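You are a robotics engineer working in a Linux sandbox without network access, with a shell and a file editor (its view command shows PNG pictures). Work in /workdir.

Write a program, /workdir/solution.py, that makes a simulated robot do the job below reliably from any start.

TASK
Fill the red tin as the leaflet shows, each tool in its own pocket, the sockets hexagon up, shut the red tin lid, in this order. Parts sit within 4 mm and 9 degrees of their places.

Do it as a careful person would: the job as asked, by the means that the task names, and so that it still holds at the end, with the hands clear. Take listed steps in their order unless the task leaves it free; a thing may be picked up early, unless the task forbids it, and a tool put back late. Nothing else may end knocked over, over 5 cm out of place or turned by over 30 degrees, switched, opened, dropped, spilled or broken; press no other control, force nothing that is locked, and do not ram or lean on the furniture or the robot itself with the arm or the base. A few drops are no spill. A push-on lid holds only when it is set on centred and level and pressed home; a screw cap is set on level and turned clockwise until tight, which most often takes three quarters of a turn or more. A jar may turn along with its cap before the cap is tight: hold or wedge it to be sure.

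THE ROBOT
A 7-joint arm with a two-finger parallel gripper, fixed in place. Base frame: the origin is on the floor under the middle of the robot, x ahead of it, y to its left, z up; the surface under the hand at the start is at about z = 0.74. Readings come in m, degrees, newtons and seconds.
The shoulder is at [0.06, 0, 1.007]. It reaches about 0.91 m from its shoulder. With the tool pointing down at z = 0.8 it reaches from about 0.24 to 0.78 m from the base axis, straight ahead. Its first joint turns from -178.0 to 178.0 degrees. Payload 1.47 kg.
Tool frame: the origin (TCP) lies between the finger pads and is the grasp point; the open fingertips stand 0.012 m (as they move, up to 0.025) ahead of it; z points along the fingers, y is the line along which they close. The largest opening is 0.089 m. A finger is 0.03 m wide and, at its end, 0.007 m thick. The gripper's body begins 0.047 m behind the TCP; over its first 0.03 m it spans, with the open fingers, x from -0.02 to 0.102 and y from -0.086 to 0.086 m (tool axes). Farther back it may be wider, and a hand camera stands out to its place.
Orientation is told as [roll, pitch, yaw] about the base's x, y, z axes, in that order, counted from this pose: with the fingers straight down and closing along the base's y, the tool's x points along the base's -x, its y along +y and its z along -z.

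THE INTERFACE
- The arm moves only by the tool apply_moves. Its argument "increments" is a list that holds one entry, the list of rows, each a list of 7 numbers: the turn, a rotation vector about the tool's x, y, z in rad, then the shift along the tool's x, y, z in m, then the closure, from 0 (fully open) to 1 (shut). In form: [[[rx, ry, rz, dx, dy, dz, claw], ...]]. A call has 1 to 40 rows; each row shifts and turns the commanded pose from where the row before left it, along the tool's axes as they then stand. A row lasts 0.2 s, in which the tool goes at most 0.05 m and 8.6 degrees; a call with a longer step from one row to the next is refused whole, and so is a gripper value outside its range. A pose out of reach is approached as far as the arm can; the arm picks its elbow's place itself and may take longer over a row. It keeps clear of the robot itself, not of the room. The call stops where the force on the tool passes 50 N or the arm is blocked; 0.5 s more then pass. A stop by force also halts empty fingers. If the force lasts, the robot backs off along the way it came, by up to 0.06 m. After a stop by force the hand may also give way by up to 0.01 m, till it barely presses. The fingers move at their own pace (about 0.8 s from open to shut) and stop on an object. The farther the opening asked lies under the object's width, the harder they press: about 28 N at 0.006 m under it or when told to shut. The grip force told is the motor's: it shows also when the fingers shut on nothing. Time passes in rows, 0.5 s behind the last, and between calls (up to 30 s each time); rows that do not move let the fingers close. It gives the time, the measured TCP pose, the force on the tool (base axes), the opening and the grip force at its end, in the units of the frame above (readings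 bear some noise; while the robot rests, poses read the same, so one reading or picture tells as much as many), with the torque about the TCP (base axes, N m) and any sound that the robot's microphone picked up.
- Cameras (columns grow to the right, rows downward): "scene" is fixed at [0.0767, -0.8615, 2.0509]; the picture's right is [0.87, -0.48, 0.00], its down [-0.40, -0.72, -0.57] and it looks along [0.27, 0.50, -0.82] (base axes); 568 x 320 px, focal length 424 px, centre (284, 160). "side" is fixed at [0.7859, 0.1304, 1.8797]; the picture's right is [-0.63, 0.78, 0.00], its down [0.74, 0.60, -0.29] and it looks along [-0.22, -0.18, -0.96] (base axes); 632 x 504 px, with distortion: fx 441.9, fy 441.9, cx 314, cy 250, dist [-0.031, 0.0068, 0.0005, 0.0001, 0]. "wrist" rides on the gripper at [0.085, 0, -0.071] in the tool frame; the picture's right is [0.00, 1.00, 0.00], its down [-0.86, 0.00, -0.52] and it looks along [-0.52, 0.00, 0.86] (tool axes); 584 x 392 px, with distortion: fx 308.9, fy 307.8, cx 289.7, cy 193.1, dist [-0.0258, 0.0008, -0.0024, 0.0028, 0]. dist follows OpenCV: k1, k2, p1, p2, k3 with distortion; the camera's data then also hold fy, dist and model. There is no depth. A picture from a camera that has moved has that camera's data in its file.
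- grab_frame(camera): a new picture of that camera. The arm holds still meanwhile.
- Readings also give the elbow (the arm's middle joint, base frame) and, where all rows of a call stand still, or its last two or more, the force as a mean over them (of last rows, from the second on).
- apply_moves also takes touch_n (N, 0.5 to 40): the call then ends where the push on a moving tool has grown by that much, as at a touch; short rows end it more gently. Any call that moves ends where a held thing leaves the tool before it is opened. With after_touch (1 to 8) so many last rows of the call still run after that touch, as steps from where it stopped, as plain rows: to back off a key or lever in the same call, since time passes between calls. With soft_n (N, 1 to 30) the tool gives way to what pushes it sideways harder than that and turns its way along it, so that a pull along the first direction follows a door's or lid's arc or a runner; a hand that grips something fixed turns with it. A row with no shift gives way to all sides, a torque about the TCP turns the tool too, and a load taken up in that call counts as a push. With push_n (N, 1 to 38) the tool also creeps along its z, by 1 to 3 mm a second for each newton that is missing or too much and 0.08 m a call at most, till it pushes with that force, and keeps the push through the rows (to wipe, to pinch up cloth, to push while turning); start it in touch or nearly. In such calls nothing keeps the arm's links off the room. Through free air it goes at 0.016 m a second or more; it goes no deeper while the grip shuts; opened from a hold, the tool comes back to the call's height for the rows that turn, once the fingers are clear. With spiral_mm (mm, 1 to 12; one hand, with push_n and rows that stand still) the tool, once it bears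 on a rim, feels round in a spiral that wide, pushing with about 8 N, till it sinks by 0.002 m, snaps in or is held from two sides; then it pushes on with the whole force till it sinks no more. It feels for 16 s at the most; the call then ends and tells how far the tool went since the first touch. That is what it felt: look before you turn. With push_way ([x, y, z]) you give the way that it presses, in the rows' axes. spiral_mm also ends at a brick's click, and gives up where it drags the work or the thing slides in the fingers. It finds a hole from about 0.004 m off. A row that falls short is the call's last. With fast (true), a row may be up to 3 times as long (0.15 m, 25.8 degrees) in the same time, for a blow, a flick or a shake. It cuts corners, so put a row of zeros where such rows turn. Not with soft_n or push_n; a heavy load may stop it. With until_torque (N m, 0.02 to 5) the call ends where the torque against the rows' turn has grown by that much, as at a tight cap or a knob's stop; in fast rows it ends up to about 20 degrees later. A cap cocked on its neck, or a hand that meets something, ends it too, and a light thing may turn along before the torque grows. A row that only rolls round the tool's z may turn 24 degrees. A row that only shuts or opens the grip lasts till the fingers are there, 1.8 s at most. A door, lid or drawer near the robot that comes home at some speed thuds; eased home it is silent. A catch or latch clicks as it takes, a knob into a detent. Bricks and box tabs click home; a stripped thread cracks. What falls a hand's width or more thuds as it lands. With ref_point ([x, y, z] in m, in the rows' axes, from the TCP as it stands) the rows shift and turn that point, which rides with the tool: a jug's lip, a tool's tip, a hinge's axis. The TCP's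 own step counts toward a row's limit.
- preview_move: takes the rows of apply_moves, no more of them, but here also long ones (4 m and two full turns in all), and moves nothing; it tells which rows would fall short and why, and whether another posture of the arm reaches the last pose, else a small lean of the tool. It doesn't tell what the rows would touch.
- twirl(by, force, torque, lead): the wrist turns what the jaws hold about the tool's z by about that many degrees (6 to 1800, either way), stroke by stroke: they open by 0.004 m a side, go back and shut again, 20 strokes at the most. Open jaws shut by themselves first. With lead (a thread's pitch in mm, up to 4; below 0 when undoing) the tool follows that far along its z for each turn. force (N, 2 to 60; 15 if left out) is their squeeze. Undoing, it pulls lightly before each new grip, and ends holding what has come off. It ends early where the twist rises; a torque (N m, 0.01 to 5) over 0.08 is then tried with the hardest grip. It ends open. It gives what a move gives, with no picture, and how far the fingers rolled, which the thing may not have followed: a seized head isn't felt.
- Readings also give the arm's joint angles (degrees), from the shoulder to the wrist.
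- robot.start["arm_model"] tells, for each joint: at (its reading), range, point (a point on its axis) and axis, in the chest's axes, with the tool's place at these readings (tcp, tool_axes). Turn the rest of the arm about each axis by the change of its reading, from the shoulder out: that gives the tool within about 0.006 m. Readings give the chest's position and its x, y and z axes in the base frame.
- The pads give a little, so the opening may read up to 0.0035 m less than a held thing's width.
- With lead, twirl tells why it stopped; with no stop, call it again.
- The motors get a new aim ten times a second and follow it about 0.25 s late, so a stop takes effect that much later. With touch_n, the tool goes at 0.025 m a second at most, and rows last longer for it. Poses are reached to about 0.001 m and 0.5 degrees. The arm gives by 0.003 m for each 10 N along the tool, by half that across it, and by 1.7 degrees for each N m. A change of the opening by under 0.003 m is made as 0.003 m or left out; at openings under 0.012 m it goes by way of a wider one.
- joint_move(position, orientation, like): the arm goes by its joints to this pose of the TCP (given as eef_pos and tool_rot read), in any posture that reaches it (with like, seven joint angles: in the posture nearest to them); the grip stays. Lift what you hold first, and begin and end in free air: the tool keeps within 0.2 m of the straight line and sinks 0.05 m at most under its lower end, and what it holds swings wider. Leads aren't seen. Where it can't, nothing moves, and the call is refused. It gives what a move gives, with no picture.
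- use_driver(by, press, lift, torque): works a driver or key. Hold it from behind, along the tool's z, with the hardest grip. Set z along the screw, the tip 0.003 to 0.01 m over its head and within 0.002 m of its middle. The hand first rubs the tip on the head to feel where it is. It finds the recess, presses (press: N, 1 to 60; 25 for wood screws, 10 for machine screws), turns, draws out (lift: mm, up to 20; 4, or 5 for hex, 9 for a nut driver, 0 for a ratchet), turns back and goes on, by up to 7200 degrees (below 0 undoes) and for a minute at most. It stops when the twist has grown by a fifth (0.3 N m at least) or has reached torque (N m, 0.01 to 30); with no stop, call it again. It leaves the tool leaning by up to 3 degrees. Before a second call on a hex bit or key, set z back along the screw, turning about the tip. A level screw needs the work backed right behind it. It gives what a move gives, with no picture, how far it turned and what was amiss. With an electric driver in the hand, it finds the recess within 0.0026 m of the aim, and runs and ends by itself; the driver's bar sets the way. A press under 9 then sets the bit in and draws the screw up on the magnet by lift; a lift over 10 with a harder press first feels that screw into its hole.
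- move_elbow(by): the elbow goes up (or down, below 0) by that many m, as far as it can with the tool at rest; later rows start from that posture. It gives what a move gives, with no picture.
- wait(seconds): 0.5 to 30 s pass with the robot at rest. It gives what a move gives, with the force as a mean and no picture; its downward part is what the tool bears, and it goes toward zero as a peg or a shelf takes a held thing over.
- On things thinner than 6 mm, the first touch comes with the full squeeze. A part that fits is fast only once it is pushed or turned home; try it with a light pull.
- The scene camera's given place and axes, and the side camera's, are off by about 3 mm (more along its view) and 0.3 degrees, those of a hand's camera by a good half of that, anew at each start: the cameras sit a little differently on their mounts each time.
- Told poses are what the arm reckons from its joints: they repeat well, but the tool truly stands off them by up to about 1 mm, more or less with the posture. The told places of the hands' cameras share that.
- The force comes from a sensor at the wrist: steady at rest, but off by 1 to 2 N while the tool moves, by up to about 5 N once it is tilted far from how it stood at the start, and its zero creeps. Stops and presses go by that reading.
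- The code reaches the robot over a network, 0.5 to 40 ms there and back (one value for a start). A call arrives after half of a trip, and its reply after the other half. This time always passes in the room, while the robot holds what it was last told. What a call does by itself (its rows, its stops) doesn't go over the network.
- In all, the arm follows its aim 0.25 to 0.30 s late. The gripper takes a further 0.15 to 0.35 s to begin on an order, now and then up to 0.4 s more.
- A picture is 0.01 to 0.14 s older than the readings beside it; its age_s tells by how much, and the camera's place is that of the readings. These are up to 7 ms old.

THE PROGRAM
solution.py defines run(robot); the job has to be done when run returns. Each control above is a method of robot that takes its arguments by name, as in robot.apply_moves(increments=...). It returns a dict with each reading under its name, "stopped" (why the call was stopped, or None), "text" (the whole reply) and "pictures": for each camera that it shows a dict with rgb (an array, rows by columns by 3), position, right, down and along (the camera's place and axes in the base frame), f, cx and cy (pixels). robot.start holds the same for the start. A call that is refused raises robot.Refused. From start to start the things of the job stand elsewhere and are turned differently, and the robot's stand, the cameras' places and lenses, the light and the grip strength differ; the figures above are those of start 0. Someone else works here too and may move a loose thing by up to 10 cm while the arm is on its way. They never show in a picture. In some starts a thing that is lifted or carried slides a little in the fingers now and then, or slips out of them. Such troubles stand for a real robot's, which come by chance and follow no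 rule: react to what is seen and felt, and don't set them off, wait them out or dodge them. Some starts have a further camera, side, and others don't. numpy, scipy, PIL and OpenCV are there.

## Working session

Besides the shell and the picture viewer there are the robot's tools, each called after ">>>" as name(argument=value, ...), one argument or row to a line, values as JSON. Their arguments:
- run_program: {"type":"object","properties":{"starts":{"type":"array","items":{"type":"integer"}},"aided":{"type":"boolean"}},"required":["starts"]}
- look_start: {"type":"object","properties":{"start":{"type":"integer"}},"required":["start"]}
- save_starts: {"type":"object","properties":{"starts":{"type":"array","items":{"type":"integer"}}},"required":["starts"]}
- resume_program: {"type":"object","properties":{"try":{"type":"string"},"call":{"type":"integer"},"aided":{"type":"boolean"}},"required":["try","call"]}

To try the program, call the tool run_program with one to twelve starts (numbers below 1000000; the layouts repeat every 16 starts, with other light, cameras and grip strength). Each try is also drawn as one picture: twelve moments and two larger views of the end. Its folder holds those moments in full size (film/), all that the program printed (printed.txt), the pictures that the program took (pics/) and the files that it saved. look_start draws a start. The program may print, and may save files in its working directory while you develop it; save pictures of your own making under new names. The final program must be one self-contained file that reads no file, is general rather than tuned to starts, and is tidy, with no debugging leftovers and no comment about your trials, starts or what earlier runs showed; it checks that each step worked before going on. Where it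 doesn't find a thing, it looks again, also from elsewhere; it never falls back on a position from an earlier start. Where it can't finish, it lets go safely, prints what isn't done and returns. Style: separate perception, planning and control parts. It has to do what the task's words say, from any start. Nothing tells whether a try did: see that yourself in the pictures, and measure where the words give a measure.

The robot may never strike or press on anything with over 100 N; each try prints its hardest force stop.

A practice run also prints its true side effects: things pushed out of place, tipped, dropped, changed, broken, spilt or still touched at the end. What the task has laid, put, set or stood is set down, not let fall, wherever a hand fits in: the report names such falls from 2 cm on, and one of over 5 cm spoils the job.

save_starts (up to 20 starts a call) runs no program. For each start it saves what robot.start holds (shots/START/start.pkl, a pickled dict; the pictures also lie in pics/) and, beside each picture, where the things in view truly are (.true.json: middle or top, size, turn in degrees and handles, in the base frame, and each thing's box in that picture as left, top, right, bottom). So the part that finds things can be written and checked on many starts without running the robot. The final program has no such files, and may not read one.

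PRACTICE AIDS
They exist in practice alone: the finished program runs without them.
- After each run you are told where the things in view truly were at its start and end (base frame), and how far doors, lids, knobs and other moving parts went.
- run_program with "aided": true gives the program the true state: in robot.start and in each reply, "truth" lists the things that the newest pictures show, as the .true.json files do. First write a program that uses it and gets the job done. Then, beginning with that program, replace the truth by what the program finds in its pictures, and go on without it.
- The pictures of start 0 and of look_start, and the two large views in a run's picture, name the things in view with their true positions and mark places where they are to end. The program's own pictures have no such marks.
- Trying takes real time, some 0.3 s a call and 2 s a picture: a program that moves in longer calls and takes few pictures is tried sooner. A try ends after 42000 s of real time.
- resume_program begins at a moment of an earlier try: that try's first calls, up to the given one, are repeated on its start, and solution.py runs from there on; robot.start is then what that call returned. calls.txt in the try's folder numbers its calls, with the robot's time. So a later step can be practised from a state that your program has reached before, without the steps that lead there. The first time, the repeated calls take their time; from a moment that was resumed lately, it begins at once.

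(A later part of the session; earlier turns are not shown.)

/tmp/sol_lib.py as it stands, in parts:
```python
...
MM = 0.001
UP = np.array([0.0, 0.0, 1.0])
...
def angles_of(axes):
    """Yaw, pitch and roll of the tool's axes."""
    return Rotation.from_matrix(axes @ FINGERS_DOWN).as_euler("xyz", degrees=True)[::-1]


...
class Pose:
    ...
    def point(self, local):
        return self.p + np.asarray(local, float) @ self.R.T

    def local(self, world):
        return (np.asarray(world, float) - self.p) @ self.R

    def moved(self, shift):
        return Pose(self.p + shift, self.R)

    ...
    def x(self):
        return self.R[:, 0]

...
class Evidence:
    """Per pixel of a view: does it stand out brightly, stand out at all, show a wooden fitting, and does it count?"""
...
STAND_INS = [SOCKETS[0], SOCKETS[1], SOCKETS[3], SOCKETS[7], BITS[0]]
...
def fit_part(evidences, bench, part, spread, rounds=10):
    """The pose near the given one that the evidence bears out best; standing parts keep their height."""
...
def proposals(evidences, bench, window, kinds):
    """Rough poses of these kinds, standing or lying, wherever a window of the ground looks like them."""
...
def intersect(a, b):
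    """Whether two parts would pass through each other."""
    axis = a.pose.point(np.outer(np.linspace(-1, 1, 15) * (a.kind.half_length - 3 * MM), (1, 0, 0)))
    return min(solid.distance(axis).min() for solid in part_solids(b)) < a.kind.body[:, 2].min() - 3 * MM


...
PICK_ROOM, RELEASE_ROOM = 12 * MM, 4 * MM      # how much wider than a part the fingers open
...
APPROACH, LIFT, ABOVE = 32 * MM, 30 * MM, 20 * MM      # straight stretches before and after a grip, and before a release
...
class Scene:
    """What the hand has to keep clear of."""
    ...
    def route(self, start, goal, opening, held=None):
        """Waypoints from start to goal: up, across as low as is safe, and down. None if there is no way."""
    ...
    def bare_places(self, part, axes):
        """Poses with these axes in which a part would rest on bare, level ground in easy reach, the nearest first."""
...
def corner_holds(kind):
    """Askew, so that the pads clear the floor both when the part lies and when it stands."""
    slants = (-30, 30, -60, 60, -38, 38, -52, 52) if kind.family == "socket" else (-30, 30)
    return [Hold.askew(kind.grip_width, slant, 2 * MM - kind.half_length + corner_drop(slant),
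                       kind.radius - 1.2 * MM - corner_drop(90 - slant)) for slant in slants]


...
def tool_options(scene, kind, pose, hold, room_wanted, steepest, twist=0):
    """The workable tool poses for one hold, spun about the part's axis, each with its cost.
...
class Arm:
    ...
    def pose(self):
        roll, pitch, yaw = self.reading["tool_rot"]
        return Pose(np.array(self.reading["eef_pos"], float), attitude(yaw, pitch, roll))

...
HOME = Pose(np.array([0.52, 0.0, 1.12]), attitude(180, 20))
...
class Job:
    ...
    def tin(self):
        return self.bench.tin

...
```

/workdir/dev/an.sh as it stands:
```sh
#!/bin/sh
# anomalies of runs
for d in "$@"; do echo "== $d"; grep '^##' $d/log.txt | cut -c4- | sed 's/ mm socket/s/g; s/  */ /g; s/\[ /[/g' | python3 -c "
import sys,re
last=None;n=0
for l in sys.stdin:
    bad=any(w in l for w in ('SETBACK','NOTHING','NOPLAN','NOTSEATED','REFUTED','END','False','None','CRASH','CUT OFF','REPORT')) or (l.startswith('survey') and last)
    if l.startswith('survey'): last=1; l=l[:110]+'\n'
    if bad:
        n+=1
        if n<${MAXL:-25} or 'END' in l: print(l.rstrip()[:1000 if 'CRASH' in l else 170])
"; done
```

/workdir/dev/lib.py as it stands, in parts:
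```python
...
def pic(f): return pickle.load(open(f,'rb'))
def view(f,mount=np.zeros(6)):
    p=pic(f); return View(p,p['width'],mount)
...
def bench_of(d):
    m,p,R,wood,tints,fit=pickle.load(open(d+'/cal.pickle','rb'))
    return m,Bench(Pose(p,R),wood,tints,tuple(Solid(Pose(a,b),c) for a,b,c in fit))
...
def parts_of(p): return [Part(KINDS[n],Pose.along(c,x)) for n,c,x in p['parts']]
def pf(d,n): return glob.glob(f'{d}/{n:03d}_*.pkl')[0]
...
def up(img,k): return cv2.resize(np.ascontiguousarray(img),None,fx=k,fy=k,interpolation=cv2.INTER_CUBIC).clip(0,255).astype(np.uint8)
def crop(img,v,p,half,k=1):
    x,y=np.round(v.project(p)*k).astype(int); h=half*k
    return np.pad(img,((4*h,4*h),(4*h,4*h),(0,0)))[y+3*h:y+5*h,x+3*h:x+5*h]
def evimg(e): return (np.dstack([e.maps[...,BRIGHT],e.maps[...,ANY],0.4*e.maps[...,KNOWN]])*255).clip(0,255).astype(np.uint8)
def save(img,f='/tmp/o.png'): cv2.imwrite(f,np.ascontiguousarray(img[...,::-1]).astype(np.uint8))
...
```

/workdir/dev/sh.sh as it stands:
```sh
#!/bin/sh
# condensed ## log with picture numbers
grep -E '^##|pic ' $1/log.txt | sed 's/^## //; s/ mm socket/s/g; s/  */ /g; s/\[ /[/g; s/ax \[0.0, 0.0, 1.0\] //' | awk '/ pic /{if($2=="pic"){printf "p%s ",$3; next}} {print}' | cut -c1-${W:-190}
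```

>>> run_program(
  starts=[136,137,138,139,140,141,142,143],
)

```text
start 136: the program ran to its end; ended at 1383 s after 732 calls; force stops 0; side effects: none; picture: runs/027_start136/film.png
truly, at the start (base frame, m): twenty-two millimetre chrome socket middle [0.653, 0.114, 0.767], turned -158.0 degrees; nineteen millimetre chrome socket middle [0.421, -0.292, 0.755], turned 82.0 degrees; seventeen millimetre chrome socket middle [0.408, -0.117, 0.755], turned 29.0 degrees; fifteen millimetre chrome socket middle [0.619, -0.023, 0.767], turned -90.0 degrees; fourteen millimetre chrome socket middle [0.491, 0.153, 0.755], turned 25.0 degrees; thirteen millimetre chrome socket middle [0.443, -0.227, 0.755], turned -55.0 degrees; twelve millimetre chrome socket middle [0.734, 0.004, 0.767], turned 149.0 degrees; eleven millimetre chrome socket middle [0.58, -0.049, 0.767], turned -176.0 degrees; ten millimetre chrome socket middle [0.499, 0.035, 0.767], turned -90.0 degrees; red cross bit middle [0.692, -0.017, 0.769], turned -90.0 degrees; yellow hex bit middle [0.692, 0.103, 0.769], turned -90.0 degrees; blue flat bit middle [0.692, -0.047, 0.769], turned -90.0 degrees; white triangle bit middle [0.692, 0.073, 0.769], turned -90.0 degrees; large knurled ratchet middle [0.607, -0.412, 0.766], turned -2.0 degrees; small knurled ratchet middle [0.569, -0.484, 0.772], turned 0.0 degrees; long chrome extension middle [0.567, -0.527, 0.765], turned 0.0 degrees
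truly, at the end (base frame, m): twenty-two millimetre chrome socket middle [0.614, -0.112, 0.772], turned -173.0 degrees; seventeen millimetre chrome socket middle [0.613, -0.185, 0.772], turned 29.0 degrees; fifteen millimetre chrome socket middle [0.613, -0.218, 0.772], turned -60.0 degrees; fourteen millimetre chrome socket middle [0.613, -0.248, 0.772], turned 25.0 degrees; thirteen millimetre chrome socket middle [0.613, -0.277, 0.772], turned -56.0 degrees; twelve millimetre chrome socket middle [0.613, -0.305, 0.772], turned 164.0 degrees; eleven millimetre chrome socket middle [0.612, -0.333, 0.772], turned 169.0 degrees; ten millimetre chrome socket middle [0.612, -0.358, 0.772], turned -89.0 degrees; large knurled ratchet middle [0.569, -0.189, 0.775], turned -90.0 degrees; small knurled ratchet middle [0.536, -0.168, 0.776], turned 90.0 degrees; long chrome extension middle [0.504, -0.173, 0.769], turned -90.0 degrees; short chrome extension middle [0.503, -0.311, 0.769], turned -90.0 degrees; red tin lid middle [0.554, -0.232, 0.791], turned to -0.0 degrees (shut 0.0, open 130.0); red tin middle [0.555, -0.232, 0.762], turned -90.0 degrees; grey work board middle [0.617, -0.232, 0.752], turned -90.0 degrees
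truly, parts that move: red tin lid turns from 0 (shut) to 130 (open) degrees: 130 at the start, -0 to 130 on the way, -0 at the end

start 137: the program ran to its end; ended at 1252 s after 666 calls; force stops 0; side effects: none; picture: runs/027_start137/film.png
truly, at the start (base frame, m): twenty-two millimetre chrome socket middle [0.726, 0.247, 0.755], turned 123.0 degrees; nineteen millimetre chrome socket middle [0.534, 0.144, 0.767], turned -84.0 degrees; seventeen millimetre chrome socket middle [0.559, 0.193, 0.767], turned -90.0 degrees; fifteen millimetre chrome socket middle [0.626, 0.039, 0.767], turned -102.0 degrees; fourteen millimetre chrome socket middle [0.458, 0.249, 0.755], turned 169.0 degrees; thirteen millimetre chrome socket middle [0.411, 0.107, 0.755], turned -35.0 degrees; twelve millimetre chrome socket middle [0.583, 0.237, 0.755], turned 147.0 degrees; eleven millimetre chrome socket middle [0.661, 0.084, 0.767], turned -19.0 degrees; ten millimetre chrome socket middle [0.463, 0.286, 0.755], turned -146.0 degrees; red cross bit middle [0.692, 0.083, 0.769], turned -90.0 degrees; yellow hex bit middle [0.692, 0.203, 0.769], turned -90.0 degrees; green star bit middle [0.692, 0.113, 0.769], turned -90.0 degrees; blue flat bit middle [0.692, 0.053, 0.769], turned -90.0 degrees; orange square bit middle [0.692, 0.143, 0.769], turned -90.0 degrees; white triangle bit middle [0.692, 0.173, 0.769], turned -90.0 degrees; large knurled ratchet middle [0.581, -0.332, 0.771], turned 0.0 degrees
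truly, at the end (base frame, m): twenty-two millimetre chrome socket middle [0.613, -0.012, 0.772], turned 123.0 degrees; nineteen millimetre chrome socket middle [0.613, -0.05, 0.772], turned -83.0 degrees; seventeen millimetre chrome socket middle [0.613, -0.084, 0.772], turned -89.0 degrees; fifteen millimetre chrome socket middle [0.613, -0.117, 0.772], turned -117.0 degrees; fourteen millimetre chrome socket middle [0.613, -0.148, 0.772], turned 170.0 degrees; thirteen millimetre chrome socket middle [0.614, -0.176, 0.772], turned -35.0 degrees; twelve millimetre chrome socket middle [0.614, -0.205, 0.772], turned 147.0 degrees; eleven millimetre chrome socket middle [0.613, -0.232, 0.772], turned -95.0 degrees; ten millimetre chrome socket middle [0.613, -0.258, 0.772], turned -161.0 degrees; large knurled ratchet middle [0.57, -0.089, 0.775], turned -90.0 degrees; small knurled ratchet middle [0.535, -0.068, 0.776], turned 90.0 degrees; long chrome extension middle [0.503, -0.073, 0.769], turned -90.0 degrees; short chrome extension middle [0.504, -0.212, 0.769], turned -90.0 degrees; red tin lid middle [0.555, -0.132, 0.791], turned to -0.0 degrees (shut 0.0, open 130.0); red tin middle [0.555, -0.132, 0.762], turned -90.0 degrees; grey work board middle [0.617, -0.132, 0.752], turned -90.0 degrees
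truly, parts that move: red tin lid turns from 0 (shut) to 130 (open) degrees: 130 at the start, -0 to 130 on the way, -0 at the end

start 138: the program ran to its end; ended at 2469 s after 1307 calls; force stops 0; side effects: none; picture: runs/027_start138/film.png
truly, at the start (base frame, m): twenty-two millimetre chrome socket middle [0.782, 0.161, 0.767], turned 140.0 degrees; nineteen millimetre chrome socket middle [0.508, 0.071, 0.767], turned 72.0 degrees; seventeen millimetre chrome socket middle [0.609, 0.193, 0.767], turned -90.0 degrees; fifteen millimetre chrome socket middle [0.786, 0.077, 0.767], turned -44.0 degrees; fourteen millimetre chrome socket middle [0.547, 0.241, 0.755], turned 107.0 degrees; thirteen millimetre chrome socket middle [0.597, 0.043, 0.767], turned 118.0 degrees; twelve millimetre chrome socket middle [0.707, 0.165, 0.767], turned 88.0 degrees; eleven millimetre chrome socket middle [0.62, 0.084, 0.767], turned 5.0 degrees; ten millimetre chrome socket middle [0.476, 0.133, 0.755], turned -29.0 degrees; red cross bit middle [0.742, 0.083, 0.769], turned -90.0 degrees; yellow hex bit middle [0.742, 0.203, 0.769], turned -90.0 degrees; blue flat bit middle [0.742, 0.053, 0.769], turned -90.0 degrees; orange square bit middle [0.742, 0.143, 0.769], turned -90.0 degrees; white triangle bit middle [0.742, 0.173, 0.769], turned -90.0 degrees; large knurled ratchet middle [0.631, -0.332, 0.771], turned 0.0 degrees; small knurled ratchet middle [0.619, -0.384, 0.772], turned 0.0 degrees
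truly, at the end (base frame, m): twenty-two millimetre chrome socket middle [0.664, -0.012, 0.772], turned 140.0 degrees; nineteen millimetre chrome socket middle [0.663, -0.05, 0.772], turned 72.0 degrees; seventeen millimetre chrome socket middle [0.664, -0.085, 0.772], turned -89.0 degrees; fifteen millimetre chrome socket middle [0.663, -0.116, 0.772], turned -74.0 degrees; fourteen millimetre chrome socket middle [0.664, -0.147, 0.772], turned 107.0 degrees; thirteen millimetre chrome socket middle [0.664, -0.177, 0.772], turned 118.0 degrees; twelve millimetre chrome socket middle [0.663, -0.205, 0.772], turned 103.0 degrees; eleven millimetre chrome socket middle [0.664, -0.232, 0.772], turned 34.0 degrees; ten millimetre chrome socket middle [0.663, -0.258, 0.772], turned -29.0 degrees; large knurled ratchet middle [0.62, -0.089, 0.775], turned -90.0 degrees; small knurled ratchet middle [0.586, -0.068, 0.776], turned 90.0 degrees; long chrome extension middle [0.553, -0.072, 0.769], turned -90.0 degrees; short chrome extension middle [0.553, -0.211, 0.769], turned -90.0 degrees; red tin lid middle [0.605, -0.132, 0.791], turned to -0.0 degrees (shut 0.0, open 130.0); red tin middle [0.605, -0.132, 0.762], turned -90.0 degrees; grey work board middle [0.667, -0.132, 0.752], turned -90.0 degrees
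truly, parts that move: red tin lid turns from 0 (shut) to 130 (open) degrees: 130 at the start, -0 to 130 on the way, -0 at the end

start 139: the program ran to its end; ended at 3618 s after 1855 calls; force stops 0; side effects: none; picture: runs/027_start139/film.png
truly, at the start (base frame, m): twenty-two millimetre chrome socket middle [0.793, 0.207, 0.767], turned -36.0 degrees; nineteen millimetre chrome socket middle [0.509, 0.107, 0.767], turned 159.0 degrees; seventeen millimetre chrome socket middle [0.609, 0.193, 0.767], turned -90.0 degrees; fifteen millimetre chrome socket middle [0.669, 0.077, 0.767], turned -90.0 degrees; fourteen millimetre chrome socket middle [0.55, 0.249, 0.755], turned -126.0 degrees; thirteen millimetre chrome socket middle [0.598, 0.26, 0.749], turned 177.0 degrees; twelve millimetre chrome socket middle [0.682, 0.212, 0.767], turned 92.0 degrees; eleven millimetre chrome socket middle [0.804, 0.052, 0.767], turned -5.0 degrees; ten millimetre chrome socket middle [0.532, 0.164, 0.767], turned -58.0 degrees; red cross bit middle [0.742, 0.083, 0.769], turned -90.0 degrees; yellow hex bit middle [0.742, 0.203, 0.769], turned -90.0 degrees; green star bit middle [0.742, 0.113, 0.769], turned -90.0 degrees; blue flat bit middle [0.742, 0.053, 0.769], turned -90.0 degrees; orange square bit middle [0.742, 0.143, 0.769], turned -90.0 degrees; white triangle bit middle [0.742, 0.173, 0.769], turned -90.0 degrees; large knurled ratchet middle [0.631, -0.332, 0.771], turned 0.0 degrees
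truly, at the end (base frame, m): twenty-two millimetre chrome socket middle [0.662, -0.012, 0.772], turned -67.0 degrees; nineteen millimetre chrome socket middle [0.663, -0.05, 0.772], turned 159.0 degrees; seventeen millimetre chrome socket middle [0.663, -0.085, 0.772], turned -91.0 degrees; fifteen millimetre chrome socket middle [0.663, -0.117, 0.772], turned -90.0 degrees; fourteen millimetre chrome socket middle [0.663, -0.147, 0.772], turned -125.0 degrees; thirteen millimetre chrome socket middle [0.535, 0.289, 0.75], turned 0.0 degrees; twelve millimetre chrome socket middle [0.682, 0.212, 0.767], turned 92.0 degrees; eleven millimetre chrome socket middle [0.804, 0.052, 0.767], turned -5.0 degrees; ten millimetre chrome socket middle [0.532, 0.164, 0.767], turned -58.0 degrees; orange square bit middle [0.742, 0.143, 0.769], turned -90.0 degrees; large knurled ratchet middle [0.631, -0.332, 0.771], turned 0.0 degrees; small knurled ratchet middle [0.619, -0.384, 0.772], turned 0.0 degrees; long chrome extension middle [0.485, -0.295, 0.747], turned 79.0 degrees; short chrome extension middle [0.566, -0.526, 0.747], turned 1.0 degrees; red tin lid middle [0.753, -0.132, 0.822], turned to 130.0 degrees (shut 0.0, open 130.0); socket set leaflet middle [0.93, 0.252, 0.873], turned -90.0 degrees
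truly, parts that move: red tin lid turns from 0 (shut) to 130 (open) degrees: 130 at the start, 130 to 130 on the way, 130 at the end

start 140: the program ran to its end; ended at 2264 s after 1200 calls; force stops 0; side effects: none; picture: runs/027_start140/film.png
truly, at the start (base frame, m): twenty-two millimetre chrome socket middle [0.74, 0.277, 0.767], turned 141.0 degrees; nineteen millimetre chrome socket middle [0.439, 0.141, 0.759], turned 144.0 degrees; seventeen millimetre chrome socket middle [0.562, 0.268, 0.767], turned -73.0 degrees; fifteen millimetre chrome socket middle [0.632, 0.139, 0.767], turned 17.0 degrees; fourteen millimetre chrome socket middle [0.428, 0.266, 0.755], turned 169.0 degrees; thirteen millimetre chrome socket middle [0.42, 0.214, 0.755], turned -71.0 degrees; twelve millimetre chrome socket middle [0.604, 0.275, 0.767], turned -156.0 degrees; eleven millimetre chrome socket middle [0.571, 0.146, 0.767], turned 168.0 degrees; ten millimetre chrome socket middle [0.445, 0.321, 0.755], turned -65.0 degrees; red cross bit middle [0.692, 0.133, 0.769], turned -90.0 degrees; yellow hex bit middle [0.692, 0.253, 0.769], turned -90.0 degrees; green star bit middle [0.692, 0.163, 0.769], turned -90.0 degrees; blue flat bit middle [0.692, 0.103, 0.769], turned -90.0 degrees; orange square bit middle [0.692, 0.193, 0.769], turned -90.0 degrees; white triangle bit middle [0.692, 0.223, 0.769], turned -90.0 degrees; large knurled ratchet middle [0.581, -0.282, 0.771], turned 0.0 degrees
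truly, at the end (base frame, m): twenty-two millimetre chrome socket middle [0.613, 0.038, 0.772], turned -139.0 degrees; nineteen millimetre chrome socket middle [0.613, 0.0, 0.772], turned -93.0 degrees; seventeen millimetre chrome socket middle [0.613, -0.035, 0.772], turned -14.0 degrees; fifteen millimetre chrome socket middle [0.613, -0.067, 0.772], turned 121.0 degrees; fourteen millimetre chrome socket middle [0.613, -0.098, 0.772], turned 169.0 degrees; thirteen millimetre chrome socket middle [0.613, -0.127, 0.772], turned -71.0 degrees; twelve millimetre chrome socket middle [0.613, -0.155, 0.772], turned -156.0 degrees; eleven millimetre chrome socket middle [0.614, -0.182, 0.772], turned 168.0 degrees; ten millimetre chrome socket middle [0.613, -0.209, 0.772], turned -65.0 degrees; large knurled ratchet middle [0.569, -0.038, 0.775], turned -90.0 degrees; small knurled ratchet middle [0.536, -0.018, 0.776], turned 90.0 degrees; long chrome extension middle [0.503, -0.021, 0.769], turned -90.0 degrees; short chrome extension middle [0.503, -0.161, 0.769], turned -90.0 degrees; red tin lid middle [0.555, -0.082, 0.791], turned to -0.0 degrees (shut 0.0, open 130.0); red tin middle [0.555, -0.082, 0.762], turned -90.0 degrees; grey work board middle [0.617, -0.082, 0.752], turned -90.0 degrees
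truly, parts that move: red tin lid turns from 0 (shut) to 130 (open) degrees: 130 at the start, -0 to 130 on the way, -0 at the end

start 141: the program ran to its end; ended at 1262 s after 662 calls; force stops 0; side effects: none; picture: runs/027_start141/film.png
truly, at the start (base frame, m): twenty-two millimetre chrome socket middle [0.659, 0.1, 0.767], turned 10.0 degrees; nineteen millimetre chrome socket middle [0.406, 0.101, 0.755], turned -132.0 degrees; seventeen millimetre chrome socket middle [0.539, 0.19, 0.767], turned -64.0 degrees; fifteen millimetre chrome socket middle [0.74, 0.073, 0.767], turned -91.0 degrees; fourteen millimetre chrome socket middle [0.487, 0.156, 0.767], turned -51.0 degrees; thirteen millimetre chrome socket middle [0.423, -0.045, 0.755], turned -107.0 degrees; twelve millimetre chrome socket middle [0.756, 0.257, 0.749], turned 179.0 degrees; eleven millimetre chrome socket middle [0.559, 0.077, 0.767], turned -90.0 degrees; ten millimetre chrome socket middle [0.433, 0.202, 0.755], turned -50.0 degrees; yellow hex bit middle [0.692, 0.203, 0.769], turned -90.0 degrees; green star bit middle [0.692, 0.113, 0.769], turned -90.0 degrees; blue flat bit middle [0.692, 0.053, 0.769], turned -90.0 degrees; orange square bit middle [0.692, 0.143, 0.769], turned -90.0 degrees; white triangle bit middle [0.692, 0.173, 0.769], turned -90.0 degrees; large knurled ratchet middle [0.58, -0.332, 0.771], turned 0.0 degrees; small knurled ratchet middle [0.569, -0.384, 0.772], turned 0.0 degrees
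truly, at the end (base frame, m): twenty-two millimetre chrome socket middle [0.614, -0.012, 0.772], turned 55.0 degrees; nineteen millimetre chrome socket middle [0.614, -0.05, 0.772], turned -132.0 degrees; seventeen millimetre chrome socket middle [0.614, -0.085, 0.772], turned -64.0 degrees; fifteen millimetre chrome socket middle [0.613, -0.118, 0.772], turned -91.0 degrees; fourteen millimetre chrome socket middle [0.613, -0.148, 0.772], turned -51.0 degrees; thirteen millimetre chrome socket middle [0.613, -0.177, 0.772], turned -107.0 degrees; twelve millimetre chrome socket middle [0.613, -0.205, 0.772], turned -16.0 degrees; eleven millimetre chrome socket middle [0.613, -0.233, 0.772], turned -90.0 degrees; ten millimetre chrome socket middle [0.614, -0.259, 0.772], turned -65.0 degrees; large knurled ratchet middle [0.57, -0.089, 0.775], turned -90.0 degrees; small knurled ratchet middle [0.535, -0.068, 0.776], turned 90.0 degrees; long chrome extension middle [0.504, -0.072, 0.769], turned -90.0 degrees; short chrome extension middle [0.502, -0.211, 0.769], turned -90.0 degrees; red tin lid middle [0.555, -0.132, 0.791], turned to -0.0 degrees (shut 0.0, open 130.0); red tin middle [0.555, -0.132, 0.762], turned -90.0 degrees; grey work board middle [0.617, -0.132, 0.752], turned -90.0 degrees
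truly, parts that move: red tin lid turns from 0 (shut) to 130 (open) degrees: 130 at the start, -0 to 130 on the way, -0 at the end

start 142: the program ran to its end; ended at 1232 s after 668 calls; force stops 0; side effects: none; picture: runs/027_start142/film.png
truly, at the start (base frame, m): twenty-two millimetre chrome socket middle [0.65, 0.076, 0.767], turned 156.0 degrees; nineteen millimetre chrome socket middle [0.423, -0.025, 0.755], turned 73.0 degrees; seventeen millimetre chrome socket middle [0.459, 0.05, 0.767], turned 26.0 degrees; fifteen millimetre chrome socket middle [0.745, 0.045, 0.767], turned -85.0 degrees; fourteen millimetre chrome socket middle [0.49, 0.22, 0.755], turned -165.0 degrees; thirteen millimetre chrome socket middle [0.417, -0.071, 0.755], turned -41.0 degrees; twelve millimetre chrome socket middle [0.745, 0.114, 0.767], turned -98.0 degrees; eleven millimetre chrome socket middle [0.596, 0.037, 0.767], turned -58.0 degrees; ten millimetre chrome socket middle [0.441, 0.214, 0.755], turned 124.0 degrees; red cross bit middle [0.692, 0.033, 0.769], turned -90.0 degrees; yellow hex bit middle [0.692, 0.153, 0.769], turned -90.0 degrees; green star bit middle [0.692, 0.063, 0.769], turned -90.0 degrees; blue flat bit middle [0.692, 0.003, 0.769], turned -90.0 degrees; orange square bit middle [0.692, 0.093, 0.769], turned -90.0 degrees; white triangle bit middle [0.692, 0.123, 0.769], turned -90.0 degrees; large knurled ratchet middle [0.581, -0.382, 0.771], turned 0.0 degrees
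truly, at the end (base frame, m): twenty-two millimetre chrome socket middle [0.613, -0.062, 0.772], turned 126.0 degrees; nineteen millimetre chrome socket middle [0.613, -0.099, 0.772], turned 74.0 degrees; seventeen millimetre chrome socket middle [0.613, -0.135, 0.772], turned 26.0 degrees; fifteen millimetre chrome socket middle [0.613, -0.167, 0.772], turned -85.0 degrees; fourteen millimetre chrome socket middle [0.614, -0.198, 0.772], turned -165.0 degrees; thirteen millimetre chrome socket middle [0.614, -0.226, 0.772], turned -41.0 degrees; twelve millimetre chrome socket middle [0.612, -0.254, 0.772], turned -98.0 degrees; eleven millimetre chrome socket middle [0.613, -0.282, 0.772], turned -53.0 degrees; ten millimetre chrome socket middle [0.613, -0.309, 0.772], turned 109.0 degrees; large knurled ratchet middle [0.57, -0.139, 0.775], turned -90.0 degrees; small knurled ratchet middle [0.535, -0.118, 0.776], turned 90.0 degrees; long chrome extension middle [0.504, -0.123, 0.769], turned -90.0 degrees; short chrome extension middle [0.504, -0.261, 0.769], turned -90.0 degrees; red tin lid middle [0.555, -0.182, 0.791], turned to -0.0 degrees (shut 0.0, open 130.0); red tin middle [0.555, -0.182, 0.762], turned -90.0 degrees; grey work board middle [0.617, -0.182, 0.752], turned -90.0 degrees
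truly, parts that move: red tin lid turns from 0 (shut) to 130 (open) degrees: 130 at the start, -0 to 130 on the way, -0 at the end

start 143: the program ran to its end; ended at 1315 s after 724 calls; force stops 0; side effects: none; picture: runs/027_start143/film.png
truly, at the start (base frame, m): twenty-two millimetre chrome socket middle [0.743, 0.266, 0.767], turned -15.0 degrees; nineteen millimetre chrome socket middle [0.463, 0.093, 0.767], turned -78.0 degrees; seventeen millimetre chrome socket middle [0.438, 0.051, 0.755], turned -94.0 degrees; fifteen millimetre chrome socket middle [0.6, 0.111, 0.767], turned -54.0 degrees; fourteen millimetre chrome socket middle [0.477, 0.32, 0.755], turned 10.0 degrees; thirteen millimetre chrome socket middle [0.436, 0.149, 0.755], turned -60.0 degrees; twelve millimetre chrome socket middle [0.591, 0.29, 0.755], turned -35.0 degrees; eleven millimetre chrome socket middle [0.757, 0.093, 0.767], turned 74.0 degrees; ten millimetre chrome socket middle [0.491, 0.26, 0.767], turned -4.0 degrees; red cross bit middle [0.692, 0.133, 0.769], turned -90.0 degrees; green star bit middle [0.692, 0.163, 0.769], turned -90.0 degrees; blue flat bit middle [0.692, 0.103, 0.769], turned -90.0 degrees; large knurled ratchet middle [0.581, -0.282, 0.771], turned 0.0 degrees; small knurled ratchet middle [0.569, -0.334, 0.772], turned 0.0 degrees; long chrome extension middle [0.567, -0.377, 0.765], turned 0.0 degrees; short chrome extension middle [0.476, -0.48, 0.747], turned 89.0 degrees
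truly, at the end (base frame, m): twenty-two millimetre chrome socket middle [0.612, 0.038, 0.772], turned 15.0 degrees; nineteen millimetre chrome socket middle [0.613, 0.001, 0.772], turned -138.0 degrees; seventeen millimetre chrome socket middle [0.613, -0.034, 0.772], turned -154.0 degrees; fifteen millimetre chrome socket middle [0.612, -0.067, 0.772], turned -54.0 degrees; fourteen millimetre chrome socket middle [0.613, -0.097, 0.772], turned 10.0 degrees; thirteen millimetre chrome socket middle [0.613, -0.127, 0.772], turned -60.0 degrees; twelve millimetre chrome socket middle [0.612, -0.154, 0.772], turned -35.0 degrees; eleven millimetre chrome socket middle [0.613, -0.182, 0.772], turned 60.0 degrees; ten millimetre chrome socket middle [0.613, -0.208, 0.772], turned -2.0 degrees; large knurled ratchet middle [0.57, -0.038, 0.775], turned -90.0 degrees; small knurled ratchet middle [0.534, -0.018, 0.776], turned 90.0 degrees; long chrome extension middle [0.503, -0.023, 0.769], turned -90.0 degrees; short chrome extension middle [0.503, -0.16, 0.769], turned -90.0 degrees; red tin lid middle [0.555, -0.082, 0.791], turned to -0.0 degrees (shut 0.0, open 130.0); red tin middle [0.555, -0.082, 0.762], turned -90.0 degrees; grey work board middle [0.617, -0.082, 0.752], turned -90.0 degrees
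truly, parts that move: red tin lid turns from 0 (shut) to 130 (open) degrees: 130 at the start, -0 to 130 on the way, -0 at the end
```

```bash
cd /workdir; sed -i 's/ or re.match(r.lower short (\[2-9\]|\\d\\d).,l)//' dev/an.sh; grep -c 'lower short' dev/an.sh; MAXL=14 dev/an.sh runs/027* | cut -c1-150; for d in runs/027*; do echo "$d: $(cat $d/printed.txt | head -5)"; done
```

```text
0
== runs/027_start136
study 4 views NOTHING at [-107.1 -376.7 -21.8]
survey 1 loose, 1 missing, rough: short ext[-25 -424] (6s)
plan_step NOPLAN short extension [-26.6 -423.9 -21.5] ax [0.99, -0.17, 0.04]
END 732 calls 186 pics 1382.9 s
== runs/027_start137
END 666 calls 173 pics 1252.3 s
== runs/027_start138
SETBACK 17mmsocke the arm fell short of its way (stopped in row 5: the held thing left the tool; the commanded pose is now the measured one) call 181 
survey 17 loose, 17 missing, rough: long exte[12 -295]; large rat[26 -199]; small rat[14 -252]; short ext[-8 -
SETBACK 12mmsocke the arm fell short of its way (stopped in row 7: the held thing left the tool; the commanded pose is now the measured one) call 385 
survey 13 loose, 13 missing, rough: long exte[12 -295]; large rat[26 -200]; small rat[14 -252]; short ext[-7 -
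SETBACK 12mmsocke there is no clear way for the arm call 443 pic 147 ['go', 'look_at', 'look_closely', 'study']
survey 14 loose, 13 missing, rough: red bit[28 225] (6s)
survey 13 loose, 13 missing, rough: long exte[12 -295]; large rat[26 -198]; small rat[14 -251]; short ext[-7 -
survey 15 loose, 13 missing, rough: long exte[12 -295]; large rat[26 -198]; small rat[14 -251]; short ext[-7 -
study 3 views NOTHING at [55. -136.9 3. ]
SETBACK longexten the arm fell short of its way (stopped in row 6: the held thing left the tool; the commanded pose is now the measured one) call 971 
survey 3 loose, 3 missing, rough: long exte[-1 -250]; short ext[-8 -407]; 11 mm soc[33 233] (8s)
in_its_seat NOTSEATED checkseat 12s [57.9 -72.8 3. ] ax [0.0, 0.0, 1.0]
survey 1 loose, 1 missing, rough: 11 mm soc[32 233] (6s)
END 1307 calls 407 pics 2468.7 s
== runs/027_start139
SETBACK 13mmsocke the arm fell short of its way (stopped in row 5: the held thing left the tool; the commanded pose is now the measured one) call 253 
survey 14 loose, 14 missing, rough: large rat[26 -200]; small rat[14 -253]; long exte[-120 -165]; short ext[-4
SETBACK 13mmsocke the arm fell short of its way (stopped in row 5: the held thing left the tool; the commanded pose is now the measured one) call 412 
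survey 14 loose, 14 missing, rough: large rat[26 -200]; small rat[14 -253]; long exte[-120 -165]; short ext[-3
SETBACK 13mmsocke the arm fell short of its way (stopped in row 4: the held thing left the tool; the commanded pose is now the measured one) call 580 
survey 14 loose, 14 missing, rough: large rat[26 -200]; small rat[14 -253]; long exte[-120 -165]; short ext[-3
SETBACK 12mmsocke the arm fell short of its way (stopped in row 5: the held thing left the tool; the commanded pose is now the measured one) call 856 
survey 14 loose, 14 missing, rough: large rat[26 -200]; small rat[14 -253]; long exte[-120 -165]; short ext[-3
CUT OFF
END 1855 calls 480 pics 3618.1 s
== runs/027_start140
SETBACK 22mmsocke the arm fell short of its way (stopped in row 7: the held thing left the tool; the commanded pose is now the measured one) call 123 
survey 19 loose, 19 missing, rough: large rat[25 -199]; long exte[13 -294]; small rat[14 -252]; short ext[-13
SETBACK 22mmsocke the tool does not go into its pocket call 281 pic 91 ['insert', 'carry_out', 'put_away', '_put2']
in_its_seat NOTSEATED checkseat 22s [57.9 119.7 3. ] ax [0.0, 0.0, 1.0]
confirm REFUTED 22s [-50.8 218.6 -2.3] ax [0.0, 0.0, 1.0] 27.2/0.3
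SETBACK 22mmsocke the tool is no longer where it was seen call 350 pic 106 ['pick_up', 'carry_out', 'put_away', '_put2']
study 3 views NOTHING at [-50.8 218.6 -2.3]
survey 20 loose, 19 missing, rough: large rat[25 -199]; long exte[13 -294]; small rat[14 -252]; short ext[-13
SETBACK 19mmsocke the tool does not go into its pocket call 487 pic 135 ['insert', 'carry_out', 'put_away', '_put2']
in_its_seat NOTSEATED checkseat 19s [57.9 81.9 3. ] ax [0.0, 0.0, 1.0]
SETBACK 15mmsocke the arm fell short of its way (stopped in row 4: the held thing left the tool; the commanded pose is now the measured one) call 564 
survey 16 loose, 16 missing, rough: long exte[12 -295]; large rat[26 -200]; small rat[14 -252]; short ext[-13
END 1200 calls 315 pics 2263.6 s
== runs/027_start141
END 662 calls 174 pics 1262.0 s
== runs/027_start142
confirm REFUTED 11s [41. 219.1 -2.3] ax [0.0, 0.0, 1.0] 14.5/0.1
SETBACK 11mmsocke the tool is no longer where it was seen call 263 pic 82 ['pick_up', 'carry_out', 'put_away', '_put2']
study 3 views NOTHING at [41. 219.1 -2.3]
survey 12 loose, 12 missing, rough: large rat[25 -199]; long exte[12 -295]; small rat[13 -252]; short ext[-72
END 668 calls 185 pics 1232.3 s
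== runs/027_start143
SETBACK 10mmsocke the arm fell short of its way (stopped in row 5: the held thing left the tool; the commanded pose is now the measured one) call 283 
survey 11 loose, 11 missing, rough: large rat[25 -199]; long exte[12 -295]; small rat[14 -252]; short ext[-79
SETBACK largeratc the arm fell short of its way (stopped in row 4: the held thing left the tool; the commanded pose is now the measured one) call 519 
survey 4 loose, 4 missing, rough: large rat[25 -198]; long exte[12 -295]; small rat[14 -252]; short ext[-80 -3
END 724 calls 201 pics 1315.1 s
runs/027_start136: 
runs/027_start137: 
runs/027_start138: 
runs/027_start139: 
runs/027_start140: 
runs/027_start141: 
runs/027_start142: 
runs/027_start143: 
```

```bash
cd /workdir && W=150 dev/sh.sh runs/027_start139 | sed 's/\(p[0-9]* \)\(p[0-9]* \)*\(p[0-9]* \)/\1..\3/' | grep -v 'relocate\|in_its_seat check\|study 3 views red' | awk 'NR>4' | grep -v 'study 3 views 1[0-2]s\|SEAT [12][2975]s\|confirm [12][2975]s' | head -64
```

```text
p24 ..p26 study 3 views 15s [62.9 208.5 -2.3] 17.8/0.7 20.0/3.2 19.0/0.1 
p27 ..p29 study 3 views 19s [-98.1 239.7 -2.3] 23.7/0.2 23.7/0.2 25.1/2.0 
p33 ..p35 study 3 views 17s [4.2 325.2 -2.3] 21.0/0.1 21.4/0.2 21.2/1.3 
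p36 ..p38 study 3 views 22s [188.1 338.5 -2.3] 26.4/0.3 27.2/0.4 27.6/0.6 
p42 ..p44 study 3 views 14s [-54.9 380.9 -15.7] 18.0/0.1 17.8/0.2 17.6/0.5 
p45 ..p48 study 4 views 11s [-7.2 392.8 -20.4] ax [0.05, 1.0, -0.0] 
plan_step VIA 11s pick [-93. -30. -0.] place [165. 60. 0.] w 17.1 o 29.1 goal [-50. 440. -14.3] 
p49 confirm 11s [-7.2 392.8 -20.4] ax [0.05, 1.0, -0.0] 
lower short -0.7 
p50 ..p52 study 3 views 13s [-49.3 441.1 -15.3] 16.4/0.1 16.8/0.3 16.0/0.6 
lower short 0.4 
lower short 0.1 
lower short -0.0 
lower short -0.3 
plan_step SEAT 14s pick [-90. 0. 0.] place [-90. 0. 0.] w 20.2 o 32.2 goal [57.9 -15.6 3. ] 
p69 confirm 14s [-55. 380.6 -15.7] 18.3/0.1 
lower short -1.4 
plan_step SEAT 13s pick [-90. 0. 0.] place [-90. 0. 0.] w 18.9 o 30.9 goal [57.9 -44.8 3. ] 
p73 confirm 13s [-49.5 440.8 -15.3] 16.7/0.1 
SETBACK 13mmsocke the arm fell short of its way (stopped in row 5: the held thing left the tool; the commanded pose is now the measured one) call 253 
p74 ..p87 survey 14 loose, 14 missing, rough: large rat[26 -200]; small rat[14 -253]; long exte[-120 -16
p97 ..p100 study 4 views 11s [-76.9 417.8 -20.9] ax [-0.97, -0.23, -0.01] 
plan_step VIA 11s pick [-167. 0. -0.] place [-90. 0. 0.] w 17.0 o 29.0 goal [-70. 420. -20.8] 
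p101 confirm 11s [-76.9 417.8 -20.9] ax [-0.97, -0.23, -0.01] 
lower short -0.7 
p102 ..p105 study 4 views 11s [-70.6 420.7 -20.7] ax [-0.0, -1.0, -0.02] 
plan_step VIA 11s pick [-90. 1. -0.] place [-90. 0. 0.] w 17.0 o 29.0 goal [-70. 420. -20.8] 
p106 confirm 11s [-70.6 420.7 -20.7] ax [-0.0, -1.0, -0.02] 
lower short -0.0 
p107 ..p110 study 4 views 11s [-72. 420. -20.7] ax [0.0, -1.0, -0.02] 
plan_step VIA 11s pick [-90. 1. -0.] place [-90. 0. 0.] w 17.0 o 29.0 goal [-70. 420. -20.8] 
p111 confirm 11s [-72. 420. -20.7] ax [0.0, -1.0, -0.02] 
lower short 0.4 
p112 ..p115 study 4 views 11s [-70. 420.1 -21. ] ax [-0.0, -1.0, -0.01] 
plan_step VIA 11s pick [-90. 0. -0.] place [-90. 0. 0.] w 17.0 o 29.0 goal [-70. 420. -20.8] 
p116 confirm 11s [-70. 420.1 -21. ] ax [-0.0, -1.0, -0.01] 
lower short 0.5 
p117 ..p120 study 4 views 11s [-69.8 420.6 -20.6] ax [0.0, -1.0, -0.02] 
plan_step VIA 11s pick [-90. 1. -0.] place [-90. 0. 0.] w 17.0 o 29.0 goal [-70. 420. -20.8] 
p121 confirm 11s [-69.8 420.6 -20.6] ax [0.0, -1.0, -0.02] 
SETBACK 13mmsocke the arm fell short of its way (stopped in row 5: the held thing left the tool; the commanded pose is now the measured one) call 412 
p122 ..p135 survey 14 loose, 14 missing, rough: large rat[26 -200]; small rat[14 -253]; long
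p145 ..p148 study 4 views 11s [-69.3 415. -21. ] ax [0.01, -1.0, -0.01] 
plan_step VIA 11s pick [-90. 0. -0.] place [-90. 0. 0.] w 17.0 o 29.0 goal [-70. 420. -20.8] 
p149 confirm 11s [-69.3 415. -21. ] ax [0.01, -1.0, -0.01] 
lower short -0.6 
p150 ..p153 study 4 views 11s [-69. 421. -20.9] ax [0.0, -1.0, -0.01] 
plan_step VIA 11s pick [-90. 0. -0.] place [-90. 0. 0.] w 17.0 o 29.0 goal [-70. 420. -20.8] 
p154 confirm 11s [-69. 421. -20.9] ax [0.0, -1.0, -0.01] 
lower short -0.6 
p155 ..p158 study 4 views 11s [-67.4 419.9 -20.7] ax [0.0, -1.0, -0.02] 
plan_step VIA 11s pick [-90. 1. -0.] place [-90. 0. 0.] w 17.0 o 29.0 goal [-70. 420. -20.8] 
p159 confirm 11s [-67.4 419.9 -20.7] ax [0.0, -1.0, -0.02] 
lower short -0.3 
p160 ..p163 study 4 views 11s [-70.1 420.1 -20.9] ax [-0.0, -1.0, -0.01] 
plan_step VIA 11s pick [-90. 1. -0.] place [-90. 0. 0.] w 17.0 o 29.0 goal [-70. 420. -20.8] 
p164 confirm 11s [-70.1 420.1 -20.9] ax [-0.0, -1.0, -0.01] 
lower short -0.0 
p165 ..p168 study 4 views 11s [-69.6 420.1 -20.9] ax [-0.0, -1.0, -0.0] 
plan_step VIA 11s pick [-90. 0. -0.] place [-90. 0. 0.] w 17.0 o 29.0 goal [-70. 420. -20.8] 
p169 confirm 11s [-69.6 420.1 -20.9] ax [-0.0, -1.0, -0.0] 
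SETBACK 13mmsocke the arm fell short of its way (stopped in row 4: the held thing left the tool; the commanded pose is now the measured one) call 580 
p170 ..p183 survey 14 loose, 14 missing, rough: large rat[26 -200]; small rat[14 -253]; long
p193 ..p196 study 4 views 11s [-68.5 422.5 -21.1] ax [0.01, -1.0, -0.0] 
```

```bash
cd /workdir && cat > dev/t_139.py <<'E'
from lib import *
d='runs/027_start139'; m,b=bench_of(d); p=pic(pf(d,106)); parts=parts_of(p)
me=min(parts,key=lambda q:np.linalg.norm(b.tin.local(q.pose.p)[:2]-(-.07,.42))); sc=Scene(b.tin,[q for q in parts if q is not me],b.fittings); k=me.kind
print(b.tin.p,me.pose.p,me.pose.x)
standing=list(sc.bare_places(me,[UP])); print([np.round(b.tin.local(g.p)[:2]*1e3).tolist() for g in standing])
for h in corner_holds(k):
    o=tool_options(sc,k,me.pose,h,PICK_ROOM,65)
    print(len(o),[(angles_of(t.R).round().tolist(),sc.route(HOME,t.moved(-t.z*APPROACH),.029) is not None) for t,c in o][:3],[len(tool_options(sc,k,g,h,RELEASE_ROOM,65)) for g in standing])
E
python3 dev/t_139.py
```

```text
[ 0.61 -0.13  0.77] [0.54 0.29 0.75] [-0.   -1.   -0.02]
[[-70.0, 420.0], [-110.0, 460.0], [-130.0, 400.0], [-170.0, 440.0], [-30.0, 320.0], [-150.0, 340.0], [-190.0, 380.0], [-210.0, 480.0], [-230.0, 420.0], [-150.0, 280.0]]
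0 [] [12, 12, 18, 15, 15, 20, 18, 11, 17, 19]
0 [] [13, 10, 13, 11, 11, 13, 12, 9, 11, 12]
1 [([-90.0, 31.0, -0.0], True)] [0, 0, 0, 0, 0, 0, 0, 0, 0, 0]
0 [] [3, 4, 1, 3, 6, 0, 0, 2, 0, 0]
0 [] [5, 7, 10, 10, 11, 15, 14, 12, 14, 12]
0 [] [12, 10, 10, 9, 11, 12, 11, 10, 10, 11]
1 [([-90.0, 39.0, -0.0], True)] [0, 0, 0, 0, 0, 0, 0, 0, 0, 0]
0 [] [6, 8, 5, 5, 9, 3, 0, 6, 0, 0]
```

```bash
cd /workdir && W=150 dev/sh.sh runs/027_start138 | sed 's/\(p[0-9]* \)\(p[0-9]* \)*\(p[0-9]* \)/\1..\3/' | awk '/SEAT 12s/{c=1} /SEAT red/{c=0} c' | grep -v 'relocate\|study 3 views red' | head -44
```

```text
plan_step SEAT 12s pick [-180. 0. 0.] place [90. 0. 0.] w 17.9 o 29.9 goal [57.9 -72.8 3. ] 
p123 confirm 12s [102.3 296.9 -2.3] 16.0/0.5 
SETBACK 12mmsocke the arm fell short of its way (stopped in row 7: the held thing left the tool; the commanded pose is now the measured one) call 385 
p124 ..p137 survey 13 loose, 13 missing, rough: long exte[12 -295]; large rat[26 -200]; smal
p138 ..p140 study 3 views 11s [14.6 216. -2.3] 14.4/0.3 14.4/0.1 14.4/0.1 
p141 ..p144 study 4 views red bit [32.2 234.5 -4.7] ax [-0.98, -0.2, 0.08] 
p145 ..p147 study 3 views 10s [-129.4 265. -14.3] 13.2/0.1 13.4/0.1 13.4/0.1 
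SETBACK 12mmsocke there is no clear way for the arm call 443 pic 147 ['go', 'look_at', 'look_closely', 'study']
p148 ..p151 study 4 views short extension [-9.8 -405.6 -22. ] ax [-0.92, 0.38, 0.07] 
p152 ..p155 study 4 views long extension [11.4 -294.6 -5. ] ax [-1.0, 0.0, -0.01] 
p156 ..p159 study 4 views small ratchet [14.2 -252. -5. ] ax [1.0, -0.0, -0.0] 
p160 ..p163 study 4 views large ratchet [25. -199.6 -5.4] ax [1.0, -0.0, -0.0] 
p182 ..p195 survey 14 loose, 13 missing, rough: red bit[28 225] (6s)
p196 ..p209 survey 13 loose, 13 missing, rough: long exte[12 -295]; large rat[26 -198]; smal
p210 ..p212 study 3 views 11s [14.6 216. -2.3] 14.4/0.2 14.4/0.1 14.4/0.1 
p213 ..p216 study 4 views red bit [31.7 234.3 -4.4] ax [-0.98, -0.21, 0.0] 
p217 ..p219 study 3 views 10s [-129.4 264.8 -14.3] 13.4/0.1 13.4/0.1 13.2/0.2 
p220 ..p232 survey 15 loose, 13 missing, rough: long exte[12 -295]; large rat[26 -198]; small rat
p233 ..p235 study 3 views NOTHING at [55. -136.9 3. ] 
p236 ..p239 study 4 views red bit [33.1 231.5 -9.8] ax [0.7, 0.65, -0.31] 
plan_step SEAT 11s pick [-120. 0. 0.] place [-90. 0. 0.] w 17.1 o 29.1 goal [57.9 -100. 3. ] 
p240 confirm 11s [14.5 216.1 -2.3] 14.4/0.1 
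lower short -0.2 
p242 ..p243 in_its_seat checkseat 11s [57.9 -100. 3. ] 
plan_step SEAT 10s pick [90. 0. 0.] place [90. 0. 0.] w 16.3 o 28.3 goal [57.9 -126.4 3. ] 
p244 confirm 10s [-129.3 265.2 -14.3] 13.5/0.1 
lower short -0.0 
p246 ..p247 in_its_seat checkseat 10s [57.9 -126.4 3. ] 
plan_step SEAT 12s pick [90. 0. 0.] place [90. 0. 0.] w 17.9 o 29.9 goal [57.9 -72.8 3. ] 
p379 confirm 12s [30.7 240.9 -2.3] 15.6/0.1 
SETBACK 12mmsocke the arm fell short of its way (stopped in row 5: the held thing left the tool; the commanded pose is now the measured one) call 1205
p380 ..p393 survey 1 loose, 1 missing, rough: 11 mm soc[30 241] (5s)
p394 ..p396 study 3 views 12s [30.1 240.8 -2.3] 15.3/0.4 15.5/0.1 15.5/0.1 
plan_step SEAT 12s pick [90. 0. 0.] place [90. 0. 0.] w 17.9 o 29.9 goal [57.9 -72.8 3. ] 
p397 confirm 12s [30.1 241.2 -2.3] 15.5/0.1 
lower short 0.6 
p399 ..p400 in_its_seat checkseat 12s [57.9 -72.8 3. ] 
p401 ..p402 in_its_seat checktin 14s [57.9 -15.6 3. ] 
in_its_seat checktin 13s [57.9 -44.8 3. ] 
in_its_seat checktin 12s [57.9 -72.8 3. ] 
in_its_seat checktin 11s [57.9 -100. 3. ] 
in_its_seat checktin 10s [57.9 -126.4 3. ] 
in_its_seat checktin red bit [16. -78. 5.] 
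in_its_seat checktin yellow bit [16. -102. 5.] 
```

```bash
cd /workdir && cat > dev/t_138.py <<'E'
from lib import *
d='runs/027_start138'; m,b=bench_of(d); ns=(141,142,143,144); V=[view(pf(d,n),m) for n in ns]; parts=parts_of(pic(pf(d,141)))
place=b.tin.point((.032,.234,-.008))
for q in parts:
    if np.linalg.norm(q.pose.p-place)<.05: print(q.kind.name,b.tin.local(q.pose.p)*1e3,q.pose.x)
me=min(parts,key=lambda q:np.linalg.norm(q.pose.p-place)); others=[q for q in parts if q is not me]
E=[Evidence(v,b,others) for v in V]
window=b.tin.local(me.pose.p)[:2,None]+(-.016,.016)
for mt in sorted((fit_part(E,b,q,3.5*MM) for q in proposals(E,b,window,STAND_INS)),key=lambda x:-x.score)[:9]:
    q=mt.part; print(q.kind.name,b.tin.local(q.pose.p)*1e3,q.pose.x,'%.0f %.2f %.1f'%(mt.score,mt.quality,mt.views),any(intersect(q,o) for o in others))
save(np.vstack([np.hstack([crop(up(v.picture['rgb'],3),v,place,50,3) for v in V]),np.hstack([crop(up(evimg(e),3),e.view,place,50,3) for e in E])]))
E
python3 dev/t_138.py
```

```text
11 mm socket [ 32.52 232.36  -8.75] [ 0.85  0.52 -0.01]
11 mm socket [ 14.65 215.95  -2.3 ] [0. 0. 1.]
11 mm socket [ 32.41 233.1   -8.05] [ 0.86  0.51 -0.06] 469 0.87 2.9 True
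15 mm socket [ 32.29 232.76  -7.14] [ 0.85  0.52 -0.  ] 455 0.78 2.8 True
19 mm socket [ 32.13 231.14  -4.74] [ 0.87  0.5  -0.  ] 308 0.64 2.6 True
red bit [ 32.1  234.6   -4.89] [-0.97 -0.21  0.08] 270 0.87 3.5 False
red bit [ 34.1  234.41  -6.04] [ 0.76  0.35 -0.55] 204 0.87 3.4 False
22 mm socket [ 30.34 231.89  -2.96] [ 0.86  0.51 -0.  ] 186 0.54 2.6 True
red bit [ 32.26 236.66  -2.3 ] [0. 0. 1.] 61 0.75 11.1 False
11 mm socket [ 12.4  218.25  -2.3 ] [0. 0. 1.] 2 0.53 0.1 True
15 mm socket [ 25.77 227.85  -2.3 ] [0. 0. 1.] -29 0.38 2.0 False
```

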